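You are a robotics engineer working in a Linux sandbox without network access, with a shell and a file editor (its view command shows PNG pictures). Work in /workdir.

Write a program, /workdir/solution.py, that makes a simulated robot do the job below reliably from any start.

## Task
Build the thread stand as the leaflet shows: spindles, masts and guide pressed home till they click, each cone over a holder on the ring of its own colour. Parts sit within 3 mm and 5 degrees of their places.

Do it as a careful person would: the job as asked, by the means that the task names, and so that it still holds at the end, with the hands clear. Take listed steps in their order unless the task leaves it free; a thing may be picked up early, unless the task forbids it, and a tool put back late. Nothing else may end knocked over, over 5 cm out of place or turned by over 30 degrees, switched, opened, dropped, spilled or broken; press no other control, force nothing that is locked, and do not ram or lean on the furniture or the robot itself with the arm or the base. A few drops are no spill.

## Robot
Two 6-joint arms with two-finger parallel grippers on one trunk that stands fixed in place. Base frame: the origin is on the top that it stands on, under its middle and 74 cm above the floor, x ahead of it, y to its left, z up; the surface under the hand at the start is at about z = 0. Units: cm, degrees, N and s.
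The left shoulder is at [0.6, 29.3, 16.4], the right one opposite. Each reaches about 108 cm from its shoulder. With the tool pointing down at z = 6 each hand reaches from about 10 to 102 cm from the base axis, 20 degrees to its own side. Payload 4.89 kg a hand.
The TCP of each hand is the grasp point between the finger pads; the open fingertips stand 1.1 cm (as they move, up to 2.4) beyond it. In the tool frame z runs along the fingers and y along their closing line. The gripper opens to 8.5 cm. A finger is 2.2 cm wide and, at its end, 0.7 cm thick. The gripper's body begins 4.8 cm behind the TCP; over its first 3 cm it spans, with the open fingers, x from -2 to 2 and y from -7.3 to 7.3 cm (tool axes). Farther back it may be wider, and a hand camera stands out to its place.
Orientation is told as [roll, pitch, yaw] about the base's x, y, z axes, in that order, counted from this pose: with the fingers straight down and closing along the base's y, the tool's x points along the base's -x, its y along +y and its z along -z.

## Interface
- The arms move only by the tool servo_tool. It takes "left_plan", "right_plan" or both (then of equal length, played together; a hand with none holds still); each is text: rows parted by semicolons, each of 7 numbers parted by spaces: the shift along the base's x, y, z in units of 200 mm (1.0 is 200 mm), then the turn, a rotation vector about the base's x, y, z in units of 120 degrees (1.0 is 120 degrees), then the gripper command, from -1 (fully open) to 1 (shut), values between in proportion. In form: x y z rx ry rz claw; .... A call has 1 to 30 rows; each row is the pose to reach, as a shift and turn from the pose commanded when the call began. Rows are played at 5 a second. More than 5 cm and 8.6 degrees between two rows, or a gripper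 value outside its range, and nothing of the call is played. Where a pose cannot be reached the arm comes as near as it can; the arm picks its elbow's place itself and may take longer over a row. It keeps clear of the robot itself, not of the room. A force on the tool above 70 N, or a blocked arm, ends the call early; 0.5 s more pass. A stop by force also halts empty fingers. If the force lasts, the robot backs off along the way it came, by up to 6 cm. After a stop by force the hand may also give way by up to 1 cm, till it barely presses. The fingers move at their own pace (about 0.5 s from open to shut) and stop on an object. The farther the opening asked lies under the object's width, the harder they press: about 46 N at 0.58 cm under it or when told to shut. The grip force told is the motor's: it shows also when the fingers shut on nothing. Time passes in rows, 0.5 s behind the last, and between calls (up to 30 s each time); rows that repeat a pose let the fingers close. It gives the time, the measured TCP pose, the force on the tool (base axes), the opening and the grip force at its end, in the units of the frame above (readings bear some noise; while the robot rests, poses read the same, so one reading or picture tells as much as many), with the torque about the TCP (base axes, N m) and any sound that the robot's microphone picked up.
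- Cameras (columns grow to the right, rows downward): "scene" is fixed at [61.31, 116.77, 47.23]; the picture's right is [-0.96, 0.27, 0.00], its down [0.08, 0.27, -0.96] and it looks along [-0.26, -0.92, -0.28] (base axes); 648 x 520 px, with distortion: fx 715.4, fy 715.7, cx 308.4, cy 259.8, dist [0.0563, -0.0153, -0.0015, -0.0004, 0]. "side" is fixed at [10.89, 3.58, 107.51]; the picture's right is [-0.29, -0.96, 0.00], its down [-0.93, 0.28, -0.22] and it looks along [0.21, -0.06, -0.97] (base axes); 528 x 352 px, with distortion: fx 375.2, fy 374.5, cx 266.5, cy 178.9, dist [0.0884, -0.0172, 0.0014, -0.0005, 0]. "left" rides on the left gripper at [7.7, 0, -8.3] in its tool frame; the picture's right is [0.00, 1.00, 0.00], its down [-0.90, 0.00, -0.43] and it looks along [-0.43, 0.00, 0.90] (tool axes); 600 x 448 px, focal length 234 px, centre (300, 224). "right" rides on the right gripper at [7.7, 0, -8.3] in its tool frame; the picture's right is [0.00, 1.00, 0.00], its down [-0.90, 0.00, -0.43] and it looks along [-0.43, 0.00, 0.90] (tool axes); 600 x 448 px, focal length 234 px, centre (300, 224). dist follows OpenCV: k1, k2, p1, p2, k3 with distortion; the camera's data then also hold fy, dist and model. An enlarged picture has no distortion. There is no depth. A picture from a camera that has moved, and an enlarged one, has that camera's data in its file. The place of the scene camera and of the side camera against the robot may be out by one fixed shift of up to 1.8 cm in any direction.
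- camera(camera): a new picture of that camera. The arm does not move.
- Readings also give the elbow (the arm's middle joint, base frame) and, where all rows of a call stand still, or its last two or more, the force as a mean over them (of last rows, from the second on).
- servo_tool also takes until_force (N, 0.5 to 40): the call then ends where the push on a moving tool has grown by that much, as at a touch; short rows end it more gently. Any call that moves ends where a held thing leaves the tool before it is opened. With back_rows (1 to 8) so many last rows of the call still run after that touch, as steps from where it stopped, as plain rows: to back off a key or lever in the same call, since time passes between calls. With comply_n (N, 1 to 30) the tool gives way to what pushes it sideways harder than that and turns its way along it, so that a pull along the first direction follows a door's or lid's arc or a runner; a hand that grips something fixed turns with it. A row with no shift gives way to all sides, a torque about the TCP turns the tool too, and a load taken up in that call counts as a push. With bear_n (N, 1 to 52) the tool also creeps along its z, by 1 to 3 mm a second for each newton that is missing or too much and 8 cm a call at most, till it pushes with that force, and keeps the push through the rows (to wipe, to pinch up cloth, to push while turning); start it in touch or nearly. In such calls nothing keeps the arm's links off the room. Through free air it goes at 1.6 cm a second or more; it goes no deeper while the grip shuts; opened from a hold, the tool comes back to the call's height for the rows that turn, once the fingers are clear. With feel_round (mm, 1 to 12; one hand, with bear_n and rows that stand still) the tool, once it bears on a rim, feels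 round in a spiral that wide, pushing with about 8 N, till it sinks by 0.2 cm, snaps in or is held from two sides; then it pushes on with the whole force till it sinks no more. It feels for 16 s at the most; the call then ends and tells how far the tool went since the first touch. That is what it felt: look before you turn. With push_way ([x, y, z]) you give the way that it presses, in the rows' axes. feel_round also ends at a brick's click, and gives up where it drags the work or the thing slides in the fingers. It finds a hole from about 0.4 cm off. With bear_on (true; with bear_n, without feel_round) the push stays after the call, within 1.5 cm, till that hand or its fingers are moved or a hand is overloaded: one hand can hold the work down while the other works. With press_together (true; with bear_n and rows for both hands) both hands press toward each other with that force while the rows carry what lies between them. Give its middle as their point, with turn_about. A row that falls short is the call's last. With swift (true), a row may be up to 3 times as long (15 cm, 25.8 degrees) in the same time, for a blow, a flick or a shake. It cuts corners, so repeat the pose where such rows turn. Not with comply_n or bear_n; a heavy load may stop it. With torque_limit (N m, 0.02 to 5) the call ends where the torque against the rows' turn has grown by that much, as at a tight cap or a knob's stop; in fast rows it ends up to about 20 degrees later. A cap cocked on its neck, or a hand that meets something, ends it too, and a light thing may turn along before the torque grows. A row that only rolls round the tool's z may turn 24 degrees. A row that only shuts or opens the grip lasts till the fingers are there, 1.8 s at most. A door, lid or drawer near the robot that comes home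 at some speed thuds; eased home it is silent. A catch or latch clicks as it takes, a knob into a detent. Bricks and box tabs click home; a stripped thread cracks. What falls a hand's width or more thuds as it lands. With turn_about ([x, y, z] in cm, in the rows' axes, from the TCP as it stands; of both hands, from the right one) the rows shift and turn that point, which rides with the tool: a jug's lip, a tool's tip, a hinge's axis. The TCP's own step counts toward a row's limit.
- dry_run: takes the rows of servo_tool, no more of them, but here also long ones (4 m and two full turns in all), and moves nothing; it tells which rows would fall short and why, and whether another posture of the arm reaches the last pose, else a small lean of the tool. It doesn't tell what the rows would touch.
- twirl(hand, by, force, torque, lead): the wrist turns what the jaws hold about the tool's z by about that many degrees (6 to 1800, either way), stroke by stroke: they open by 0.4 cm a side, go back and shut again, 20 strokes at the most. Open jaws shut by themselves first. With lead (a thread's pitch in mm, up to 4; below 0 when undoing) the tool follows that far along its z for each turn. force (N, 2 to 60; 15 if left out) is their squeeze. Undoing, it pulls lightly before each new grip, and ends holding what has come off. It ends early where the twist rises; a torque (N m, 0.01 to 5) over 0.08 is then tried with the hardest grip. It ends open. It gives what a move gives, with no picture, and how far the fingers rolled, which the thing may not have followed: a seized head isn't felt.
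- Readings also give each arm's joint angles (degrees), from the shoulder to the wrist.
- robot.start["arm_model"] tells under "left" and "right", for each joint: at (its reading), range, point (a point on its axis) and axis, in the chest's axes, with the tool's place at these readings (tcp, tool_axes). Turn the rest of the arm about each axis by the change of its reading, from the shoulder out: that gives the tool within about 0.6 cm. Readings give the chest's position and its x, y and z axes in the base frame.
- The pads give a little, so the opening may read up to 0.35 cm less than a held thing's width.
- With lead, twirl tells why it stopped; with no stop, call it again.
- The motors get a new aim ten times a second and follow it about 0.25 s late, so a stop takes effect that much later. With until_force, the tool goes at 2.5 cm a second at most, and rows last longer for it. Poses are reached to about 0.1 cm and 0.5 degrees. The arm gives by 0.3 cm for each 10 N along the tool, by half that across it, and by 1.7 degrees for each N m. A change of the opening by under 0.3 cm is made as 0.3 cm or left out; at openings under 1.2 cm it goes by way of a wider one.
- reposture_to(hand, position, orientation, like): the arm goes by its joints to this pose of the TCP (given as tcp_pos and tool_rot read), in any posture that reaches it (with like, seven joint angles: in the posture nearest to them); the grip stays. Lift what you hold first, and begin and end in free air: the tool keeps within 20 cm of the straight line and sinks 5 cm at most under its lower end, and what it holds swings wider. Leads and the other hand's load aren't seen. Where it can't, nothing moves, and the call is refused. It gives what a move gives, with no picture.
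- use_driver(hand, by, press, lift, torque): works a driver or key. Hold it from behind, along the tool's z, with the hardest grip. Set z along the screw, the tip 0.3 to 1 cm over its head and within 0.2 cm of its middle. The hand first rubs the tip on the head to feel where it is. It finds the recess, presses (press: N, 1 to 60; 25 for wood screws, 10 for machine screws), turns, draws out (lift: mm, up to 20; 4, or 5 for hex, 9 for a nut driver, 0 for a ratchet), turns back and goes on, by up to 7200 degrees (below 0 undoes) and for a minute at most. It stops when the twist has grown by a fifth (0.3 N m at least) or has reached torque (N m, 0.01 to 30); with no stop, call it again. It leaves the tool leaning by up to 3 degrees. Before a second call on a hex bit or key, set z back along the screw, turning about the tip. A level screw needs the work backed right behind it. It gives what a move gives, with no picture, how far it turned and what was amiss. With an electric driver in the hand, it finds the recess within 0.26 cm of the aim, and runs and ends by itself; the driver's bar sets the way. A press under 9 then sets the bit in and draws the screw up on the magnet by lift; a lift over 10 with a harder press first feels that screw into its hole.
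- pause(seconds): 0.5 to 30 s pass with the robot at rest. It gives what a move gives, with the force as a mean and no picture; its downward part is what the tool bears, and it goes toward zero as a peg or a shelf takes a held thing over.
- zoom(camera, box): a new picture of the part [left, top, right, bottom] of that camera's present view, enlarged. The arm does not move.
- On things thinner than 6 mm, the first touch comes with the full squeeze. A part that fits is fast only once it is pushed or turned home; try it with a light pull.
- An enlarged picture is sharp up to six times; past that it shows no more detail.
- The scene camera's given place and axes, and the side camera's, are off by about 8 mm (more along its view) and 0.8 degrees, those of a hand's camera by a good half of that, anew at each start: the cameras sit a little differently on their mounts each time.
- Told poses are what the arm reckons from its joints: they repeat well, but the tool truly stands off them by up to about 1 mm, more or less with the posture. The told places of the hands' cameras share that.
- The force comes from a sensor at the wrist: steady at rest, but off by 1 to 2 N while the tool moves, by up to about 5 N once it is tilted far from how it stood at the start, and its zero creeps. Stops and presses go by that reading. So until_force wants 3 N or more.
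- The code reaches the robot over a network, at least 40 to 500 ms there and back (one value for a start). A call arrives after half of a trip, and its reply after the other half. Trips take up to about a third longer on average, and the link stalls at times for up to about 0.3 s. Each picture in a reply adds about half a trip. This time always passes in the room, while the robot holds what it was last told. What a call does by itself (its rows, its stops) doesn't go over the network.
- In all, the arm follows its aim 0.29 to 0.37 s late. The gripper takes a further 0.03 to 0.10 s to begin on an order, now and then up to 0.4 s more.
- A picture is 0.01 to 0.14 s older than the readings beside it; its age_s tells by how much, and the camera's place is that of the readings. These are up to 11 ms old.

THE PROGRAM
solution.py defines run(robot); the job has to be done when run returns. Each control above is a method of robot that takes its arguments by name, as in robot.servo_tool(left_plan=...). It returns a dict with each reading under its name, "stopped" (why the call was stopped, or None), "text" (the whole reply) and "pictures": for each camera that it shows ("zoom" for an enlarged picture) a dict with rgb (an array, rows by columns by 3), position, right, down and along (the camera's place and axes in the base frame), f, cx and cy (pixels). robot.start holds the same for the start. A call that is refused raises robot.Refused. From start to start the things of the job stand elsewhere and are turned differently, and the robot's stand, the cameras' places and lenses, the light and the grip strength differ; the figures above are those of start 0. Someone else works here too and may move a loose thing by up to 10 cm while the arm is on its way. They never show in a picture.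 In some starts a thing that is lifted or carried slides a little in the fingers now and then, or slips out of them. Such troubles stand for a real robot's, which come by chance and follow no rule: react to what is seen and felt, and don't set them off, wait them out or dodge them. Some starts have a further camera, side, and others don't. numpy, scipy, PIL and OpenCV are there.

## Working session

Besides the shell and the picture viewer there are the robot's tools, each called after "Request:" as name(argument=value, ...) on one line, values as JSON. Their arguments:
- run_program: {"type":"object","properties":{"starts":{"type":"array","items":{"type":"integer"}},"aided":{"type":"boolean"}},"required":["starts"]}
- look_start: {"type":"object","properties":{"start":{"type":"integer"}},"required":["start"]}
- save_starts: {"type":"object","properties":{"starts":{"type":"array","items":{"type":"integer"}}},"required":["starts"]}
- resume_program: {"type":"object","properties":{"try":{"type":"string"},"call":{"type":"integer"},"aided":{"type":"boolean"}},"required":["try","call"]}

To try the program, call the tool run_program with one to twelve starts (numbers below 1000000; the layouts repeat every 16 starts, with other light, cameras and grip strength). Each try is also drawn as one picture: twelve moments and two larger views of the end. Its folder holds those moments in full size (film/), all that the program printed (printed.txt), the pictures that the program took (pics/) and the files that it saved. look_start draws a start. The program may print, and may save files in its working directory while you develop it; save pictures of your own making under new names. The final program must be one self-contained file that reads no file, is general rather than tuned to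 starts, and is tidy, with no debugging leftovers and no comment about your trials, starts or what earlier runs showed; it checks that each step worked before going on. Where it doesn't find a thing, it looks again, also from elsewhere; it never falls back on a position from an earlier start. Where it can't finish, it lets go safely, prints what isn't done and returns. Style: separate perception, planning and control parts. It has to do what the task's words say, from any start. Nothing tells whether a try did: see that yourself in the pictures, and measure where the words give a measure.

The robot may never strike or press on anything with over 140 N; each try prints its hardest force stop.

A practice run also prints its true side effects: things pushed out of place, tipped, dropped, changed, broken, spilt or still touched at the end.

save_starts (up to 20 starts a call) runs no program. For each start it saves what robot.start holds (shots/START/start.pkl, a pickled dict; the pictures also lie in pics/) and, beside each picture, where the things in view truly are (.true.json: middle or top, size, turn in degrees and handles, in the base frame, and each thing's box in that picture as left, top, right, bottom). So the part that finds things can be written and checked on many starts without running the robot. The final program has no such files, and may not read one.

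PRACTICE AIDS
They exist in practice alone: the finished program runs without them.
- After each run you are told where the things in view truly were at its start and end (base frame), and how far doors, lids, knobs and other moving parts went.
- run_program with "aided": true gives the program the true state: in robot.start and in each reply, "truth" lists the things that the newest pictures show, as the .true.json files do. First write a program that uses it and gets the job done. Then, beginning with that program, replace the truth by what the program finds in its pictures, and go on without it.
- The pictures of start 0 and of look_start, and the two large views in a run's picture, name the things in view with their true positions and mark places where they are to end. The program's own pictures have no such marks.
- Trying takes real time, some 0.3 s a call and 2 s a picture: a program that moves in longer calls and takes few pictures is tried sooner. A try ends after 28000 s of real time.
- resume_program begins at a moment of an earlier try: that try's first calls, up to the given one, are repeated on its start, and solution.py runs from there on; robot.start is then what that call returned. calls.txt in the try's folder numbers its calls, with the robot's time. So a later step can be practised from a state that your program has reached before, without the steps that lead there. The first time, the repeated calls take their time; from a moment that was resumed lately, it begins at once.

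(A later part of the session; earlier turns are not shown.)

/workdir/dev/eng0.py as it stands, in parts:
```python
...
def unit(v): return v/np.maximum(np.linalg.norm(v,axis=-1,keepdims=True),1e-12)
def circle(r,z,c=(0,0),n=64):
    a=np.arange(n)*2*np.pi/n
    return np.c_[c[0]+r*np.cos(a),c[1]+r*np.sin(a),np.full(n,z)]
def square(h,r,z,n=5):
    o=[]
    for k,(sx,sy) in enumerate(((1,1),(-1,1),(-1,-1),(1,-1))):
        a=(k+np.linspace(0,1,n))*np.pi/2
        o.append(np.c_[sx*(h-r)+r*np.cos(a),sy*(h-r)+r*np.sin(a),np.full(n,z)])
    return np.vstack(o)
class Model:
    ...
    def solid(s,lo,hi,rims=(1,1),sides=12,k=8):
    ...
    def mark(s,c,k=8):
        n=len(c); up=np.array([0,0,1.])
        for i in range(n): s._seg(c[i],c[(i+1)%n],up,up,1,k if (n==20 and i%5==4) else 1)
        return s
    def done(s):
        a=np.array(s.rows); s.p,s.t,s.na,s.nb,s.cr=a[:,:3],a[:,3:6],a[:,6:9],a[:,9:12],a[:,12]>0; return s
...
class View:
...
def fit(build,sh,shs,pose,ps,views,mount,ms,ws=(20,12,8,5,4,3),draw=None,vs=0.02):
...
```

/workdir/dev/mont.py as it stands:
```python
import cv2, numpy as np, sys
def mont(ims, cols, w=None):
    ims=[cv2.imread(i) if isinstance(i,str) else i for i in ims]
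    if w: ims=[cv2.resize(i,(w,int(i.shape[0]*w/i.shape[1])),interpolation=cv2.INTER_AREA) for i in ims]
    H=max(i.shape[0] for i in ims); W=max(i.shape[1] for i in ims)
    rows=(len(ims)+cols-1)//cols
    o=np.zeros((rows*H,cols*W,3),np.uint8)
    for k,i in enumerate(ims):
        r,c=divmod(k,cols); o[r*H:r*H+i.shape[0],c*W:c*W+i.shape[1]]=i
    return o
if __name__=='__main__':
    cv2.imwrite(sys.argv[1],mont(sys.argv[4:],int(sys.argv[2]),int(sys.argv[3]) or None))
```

View /workdir/dev/b.png

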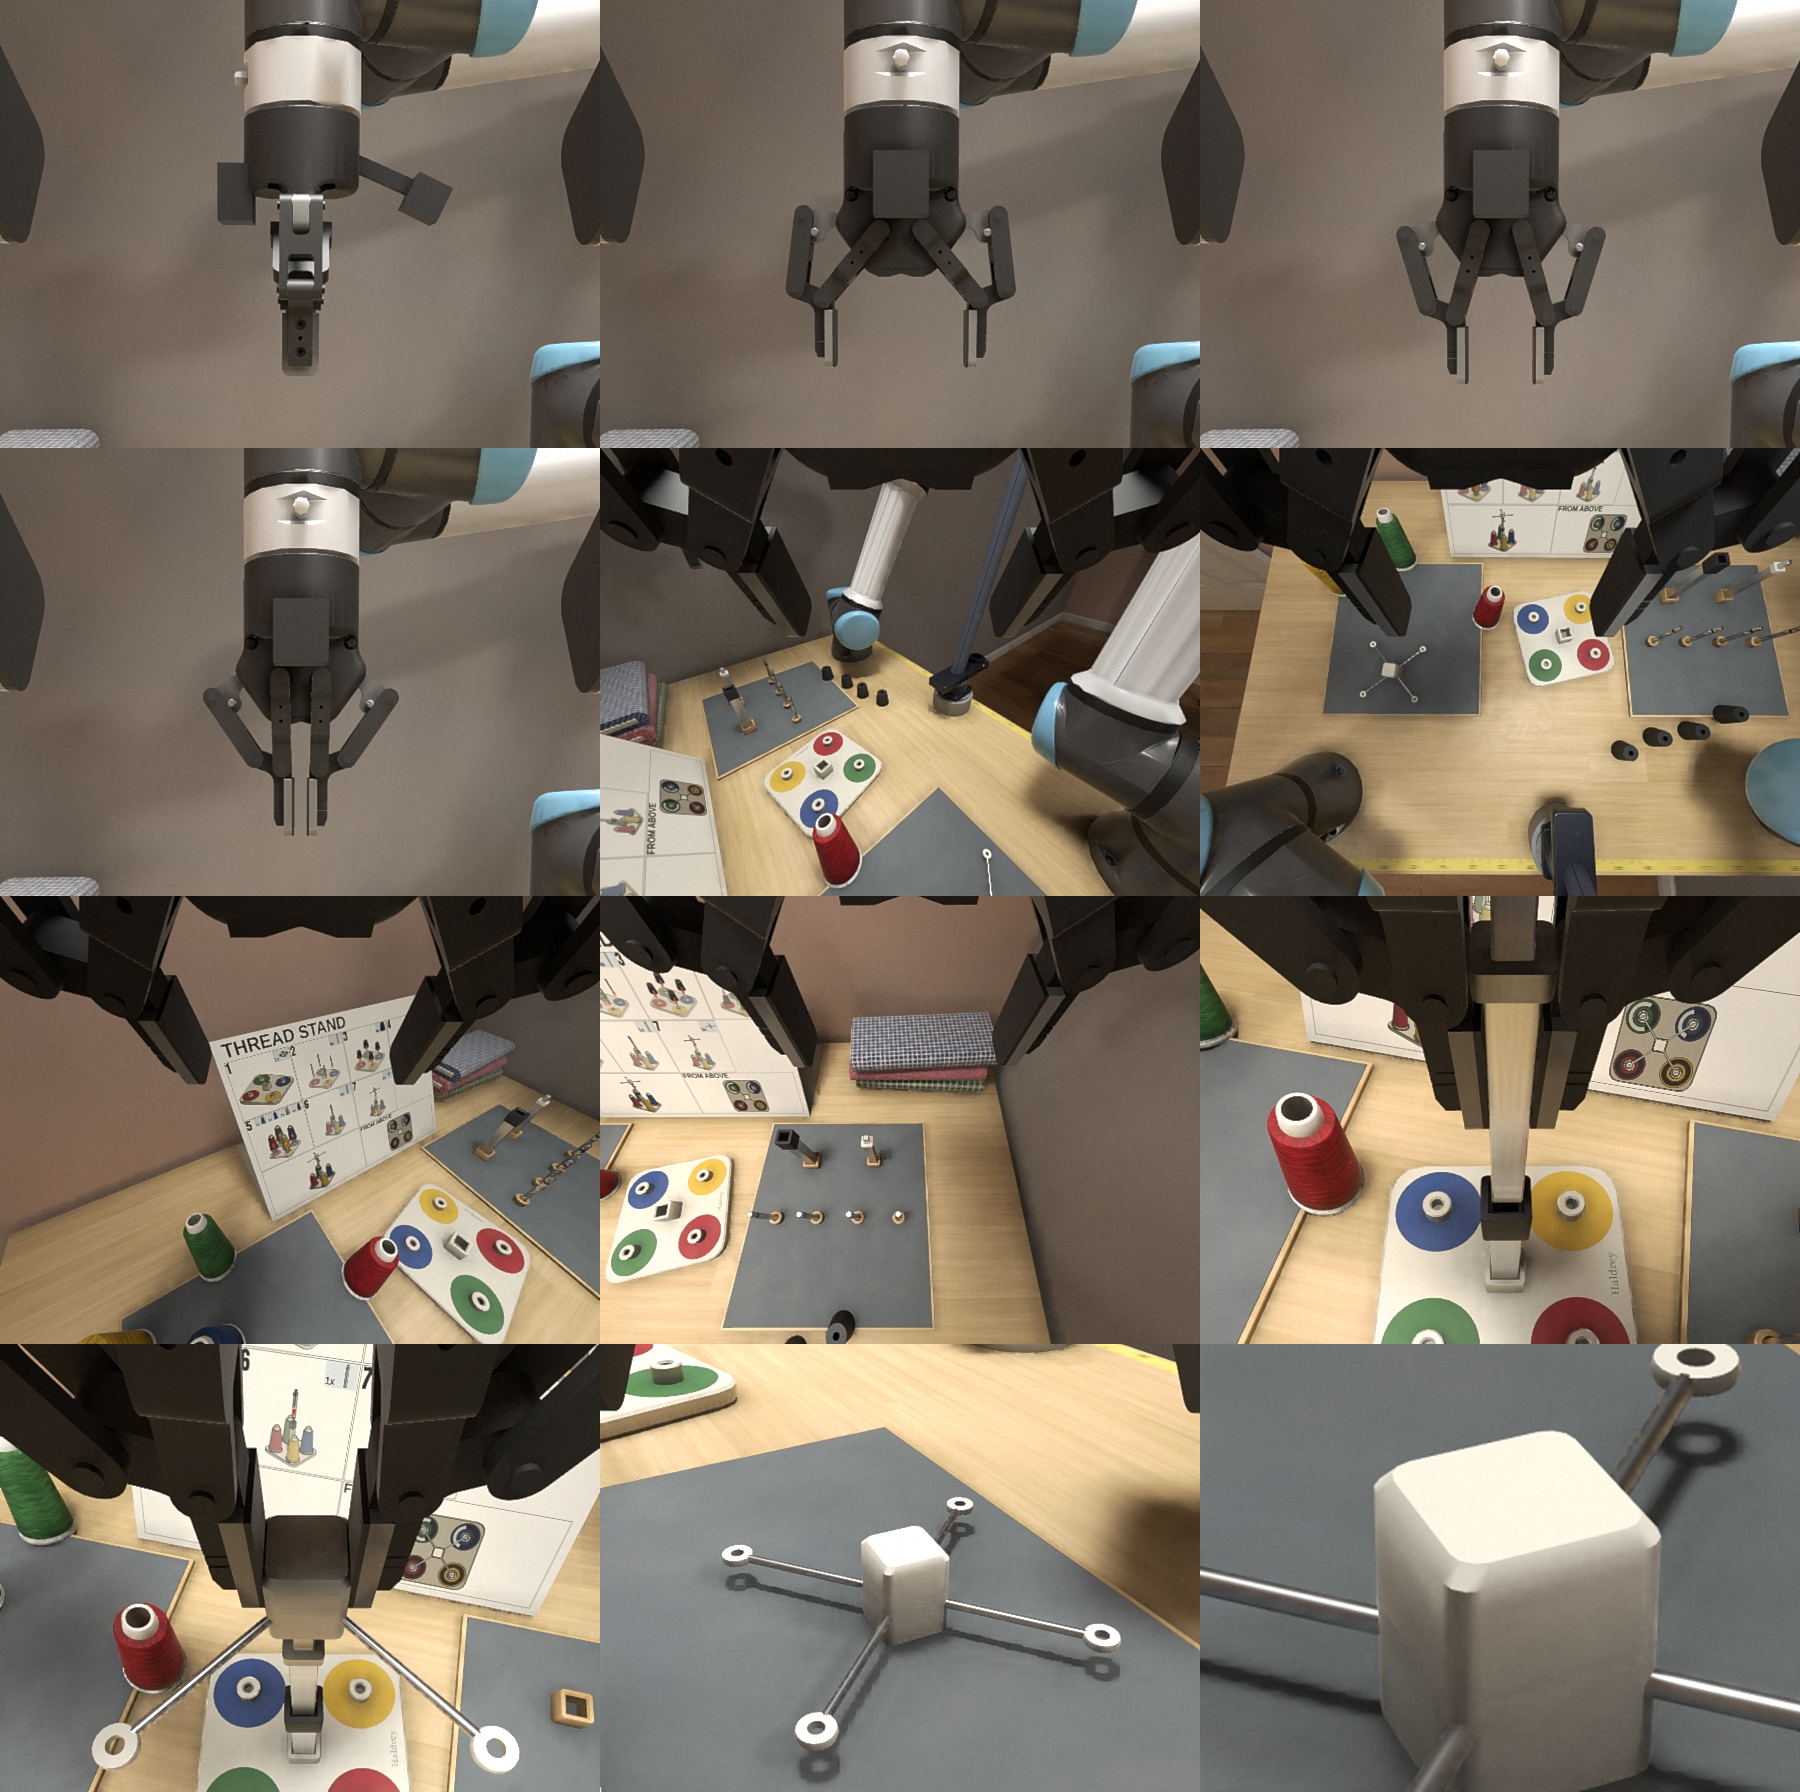

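```bash
cd /workdir/dev; cat > geo3.py <<'E'
from eng0 import *
np.set_printoptions(suppress=True,linewidth=200)
L=pickle.load(open('../runs/005_start14/log.pkl','rb'))
def V(*t): return [View(l) for l in L if l['tag'] in t]
def guide(h,z1,h2,z2,a,re,rh,e0,e1,ra,za):
    M=Model().solid(square(h,.3,0),square(h,.3,z1),(2,2),8).solid(square(h,.3,z1),square(h2,.15,z2),(0,2),0)
    for k in range(4):
        d=np.array([np.cos(np.pi/4+k*np.pi/2),np.sin(np.pi/4+k*np.pi/2),0]); c=d[:2]*a
        M.solid(circle(re,e0,c,24),circle(re,e1,c,24),(2,2),0).mark(circle(rh,e1,c,12))
        B=np.array([np.cross([0,0,1],d),[0,0,1],d])
        M.solid(circle(ra,1.6,n=16)@B+[0,0,za],circle(ra,a-re,n=16)@B+[0,0,za],(0,0),10)
    return M.done()
po,m=fit(guide,dict(h=1.2,z1=2.95,h2=1.0,z2=3.15,a=6.79,re=.6,rh=.25,e0=1.1,e1=1.35,ra=.12,za=1.22),{'a':.01},[28.3,30,.8,0,0,-5],[.03,.03,.01,.1,.1,1],V('guide'),np.zeros(6),[.4]*6,draw='g1.png',ws=(20,20,12,12,8,5,4,3,3))
po,m=fit(guide,dict(h=1.2,z1=2.95,h2=1.0,z2=3.15,a=6.79,re=.6,rh=.25,e0=1.1,e1=1.35,ra=.12,za=1.22),{'a':.01},po,[.03,.03,.01,.1,.1,1],V('guide','hub'),m,[.4]*6,draw='g1.png',ws=(5,4,3,3,3))
def ground(i,u,v,z=0):
    w=View(L[i]); d=w.R@np.r_[(np.array([599-u,447-v])-w.c)/w.f,1]; return w.C+d*(z-w.C[2])/d[2]
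def tri(*a):
    A=0;b=0
    for i,u,v in a:
        w=View(L[i]); d=unit(w.R@np.r_[(np.array([599-u,447-v])-w.c)/w.f,1]); P=np.eye(3)-np.outer(d,d); A=A+P;b=b+P@w.C
    return np.linalg.solve(A,b)
print('easel foot',ground(19,272,323),ground(20,210,219),ground(18,250,108))
print('back wall',ground(19,8,340),ground(20,230,146),'right wall',ground(20,400,200),ground(20,450,440))
print('fabric',ground(20,258,196),ground(20,390,195))
print('mat',ground(20,175,228,.8),ground(20,325,228,.8),ground(20,334,433,.8))
print('post plate',tri((17,335,232),(18,372,365)),tri((17,357,222),(18,375,400)),'foot',ground(18,330,380,4),ground(17,350,268))
w=View(L[19]); 
for z in (20,22,24,26): print(z,ground(19,208,141,z))
for z in (50,60,70): print(z,ground(17,432,5,z), ground(17,395,110,z-25))
E
python3 geo3.py
```

```text
{'h': 1.246, 'z1': 2.957, 'h2': 0.949, 'z2': 3.227, 'a': 6.788, 're': 0.388, 'rh': 0.047, 'e0': 1.699, 'e1': 1.406, 'ra': 0.0, 'za': 1.272} 
 pose [28.303 30.004  0.798 -0.062  0.035 -5.517] mount [ 0.21   0.686  0.185  0.323 -0.103 -0.172] view [-0.01  0.   -0.01  0.02 -0.02  0.01 -0.01  0.02 -0.01]
{'h': 1.202, 'z1': 2.912, 'h2': 0.873, 'z2': 3.222, 'a': 6.791, 're': 0.577, 'rh': 0.243, 'e0': 1.239, 'e1': 1.238, 'ra': 0.048, 'za': 1.186} 
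 pose [28.275 30.015  0.8   -0.015  0.03  -5.504] mount [ 0.163  0.6    0.756  0.222  0.036 -0.165] view [ 0.    0.    0.    0.    0.    0.   -0.01  0.    0.01 -0.    0.01  0.   -0.01 -0.01  0.   -0.    0.   -0.01]
easel foot [53.24575925 20.57507591  0.        ] [ 54.16549568 -21.39000509   0.        ] [53.90321936 20.60710233  0.        ]
back wall [72.64005915 59.81552016  0.        ] [ 74.17887263 -23.01021616   0.        ] right wall [ 58.67285835 -61.74679946   0.        ] [ 18.80664187 -61.42567675   0.        ]
fabric [ 59.76487623 -30.95724698   0.        ] [ 59.9506645  -59.80071827   0.        ]
mat [ 51.75716093 -15.03998313   0.8       ] [ 51.69254819 -45.11779248   0.8       ] [ 19.827778   -44.84817961   0.8       ]
post plate [ 6.14119597 -0.50438752  9.9498171 ] [ 1.94984289  0.85978912 11.84835394] foot [1.59017182 4.83331535 4.        ] [4.1510602  3.82159787 0.        ]
20 [84.26825849 18.26659335 20.        ]
22 [79.71134153 18.89126475 22.        ]
24 [75.15442457 19.51593616 24.        ]
26 [70.59750761 20.14060756 26.        ]
50 [-1.03748283  6.47863991 50.        ] [-71.99769205 -35.76445686  25.        ]
60 [-64.07789875 -25.68512492  60.        ] [-9.45500411 -0.53673331 35.        ]
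70 [-127.11831467  -57.84888976   70.        ] [53.08768383 34.69099024 45.        ]
```

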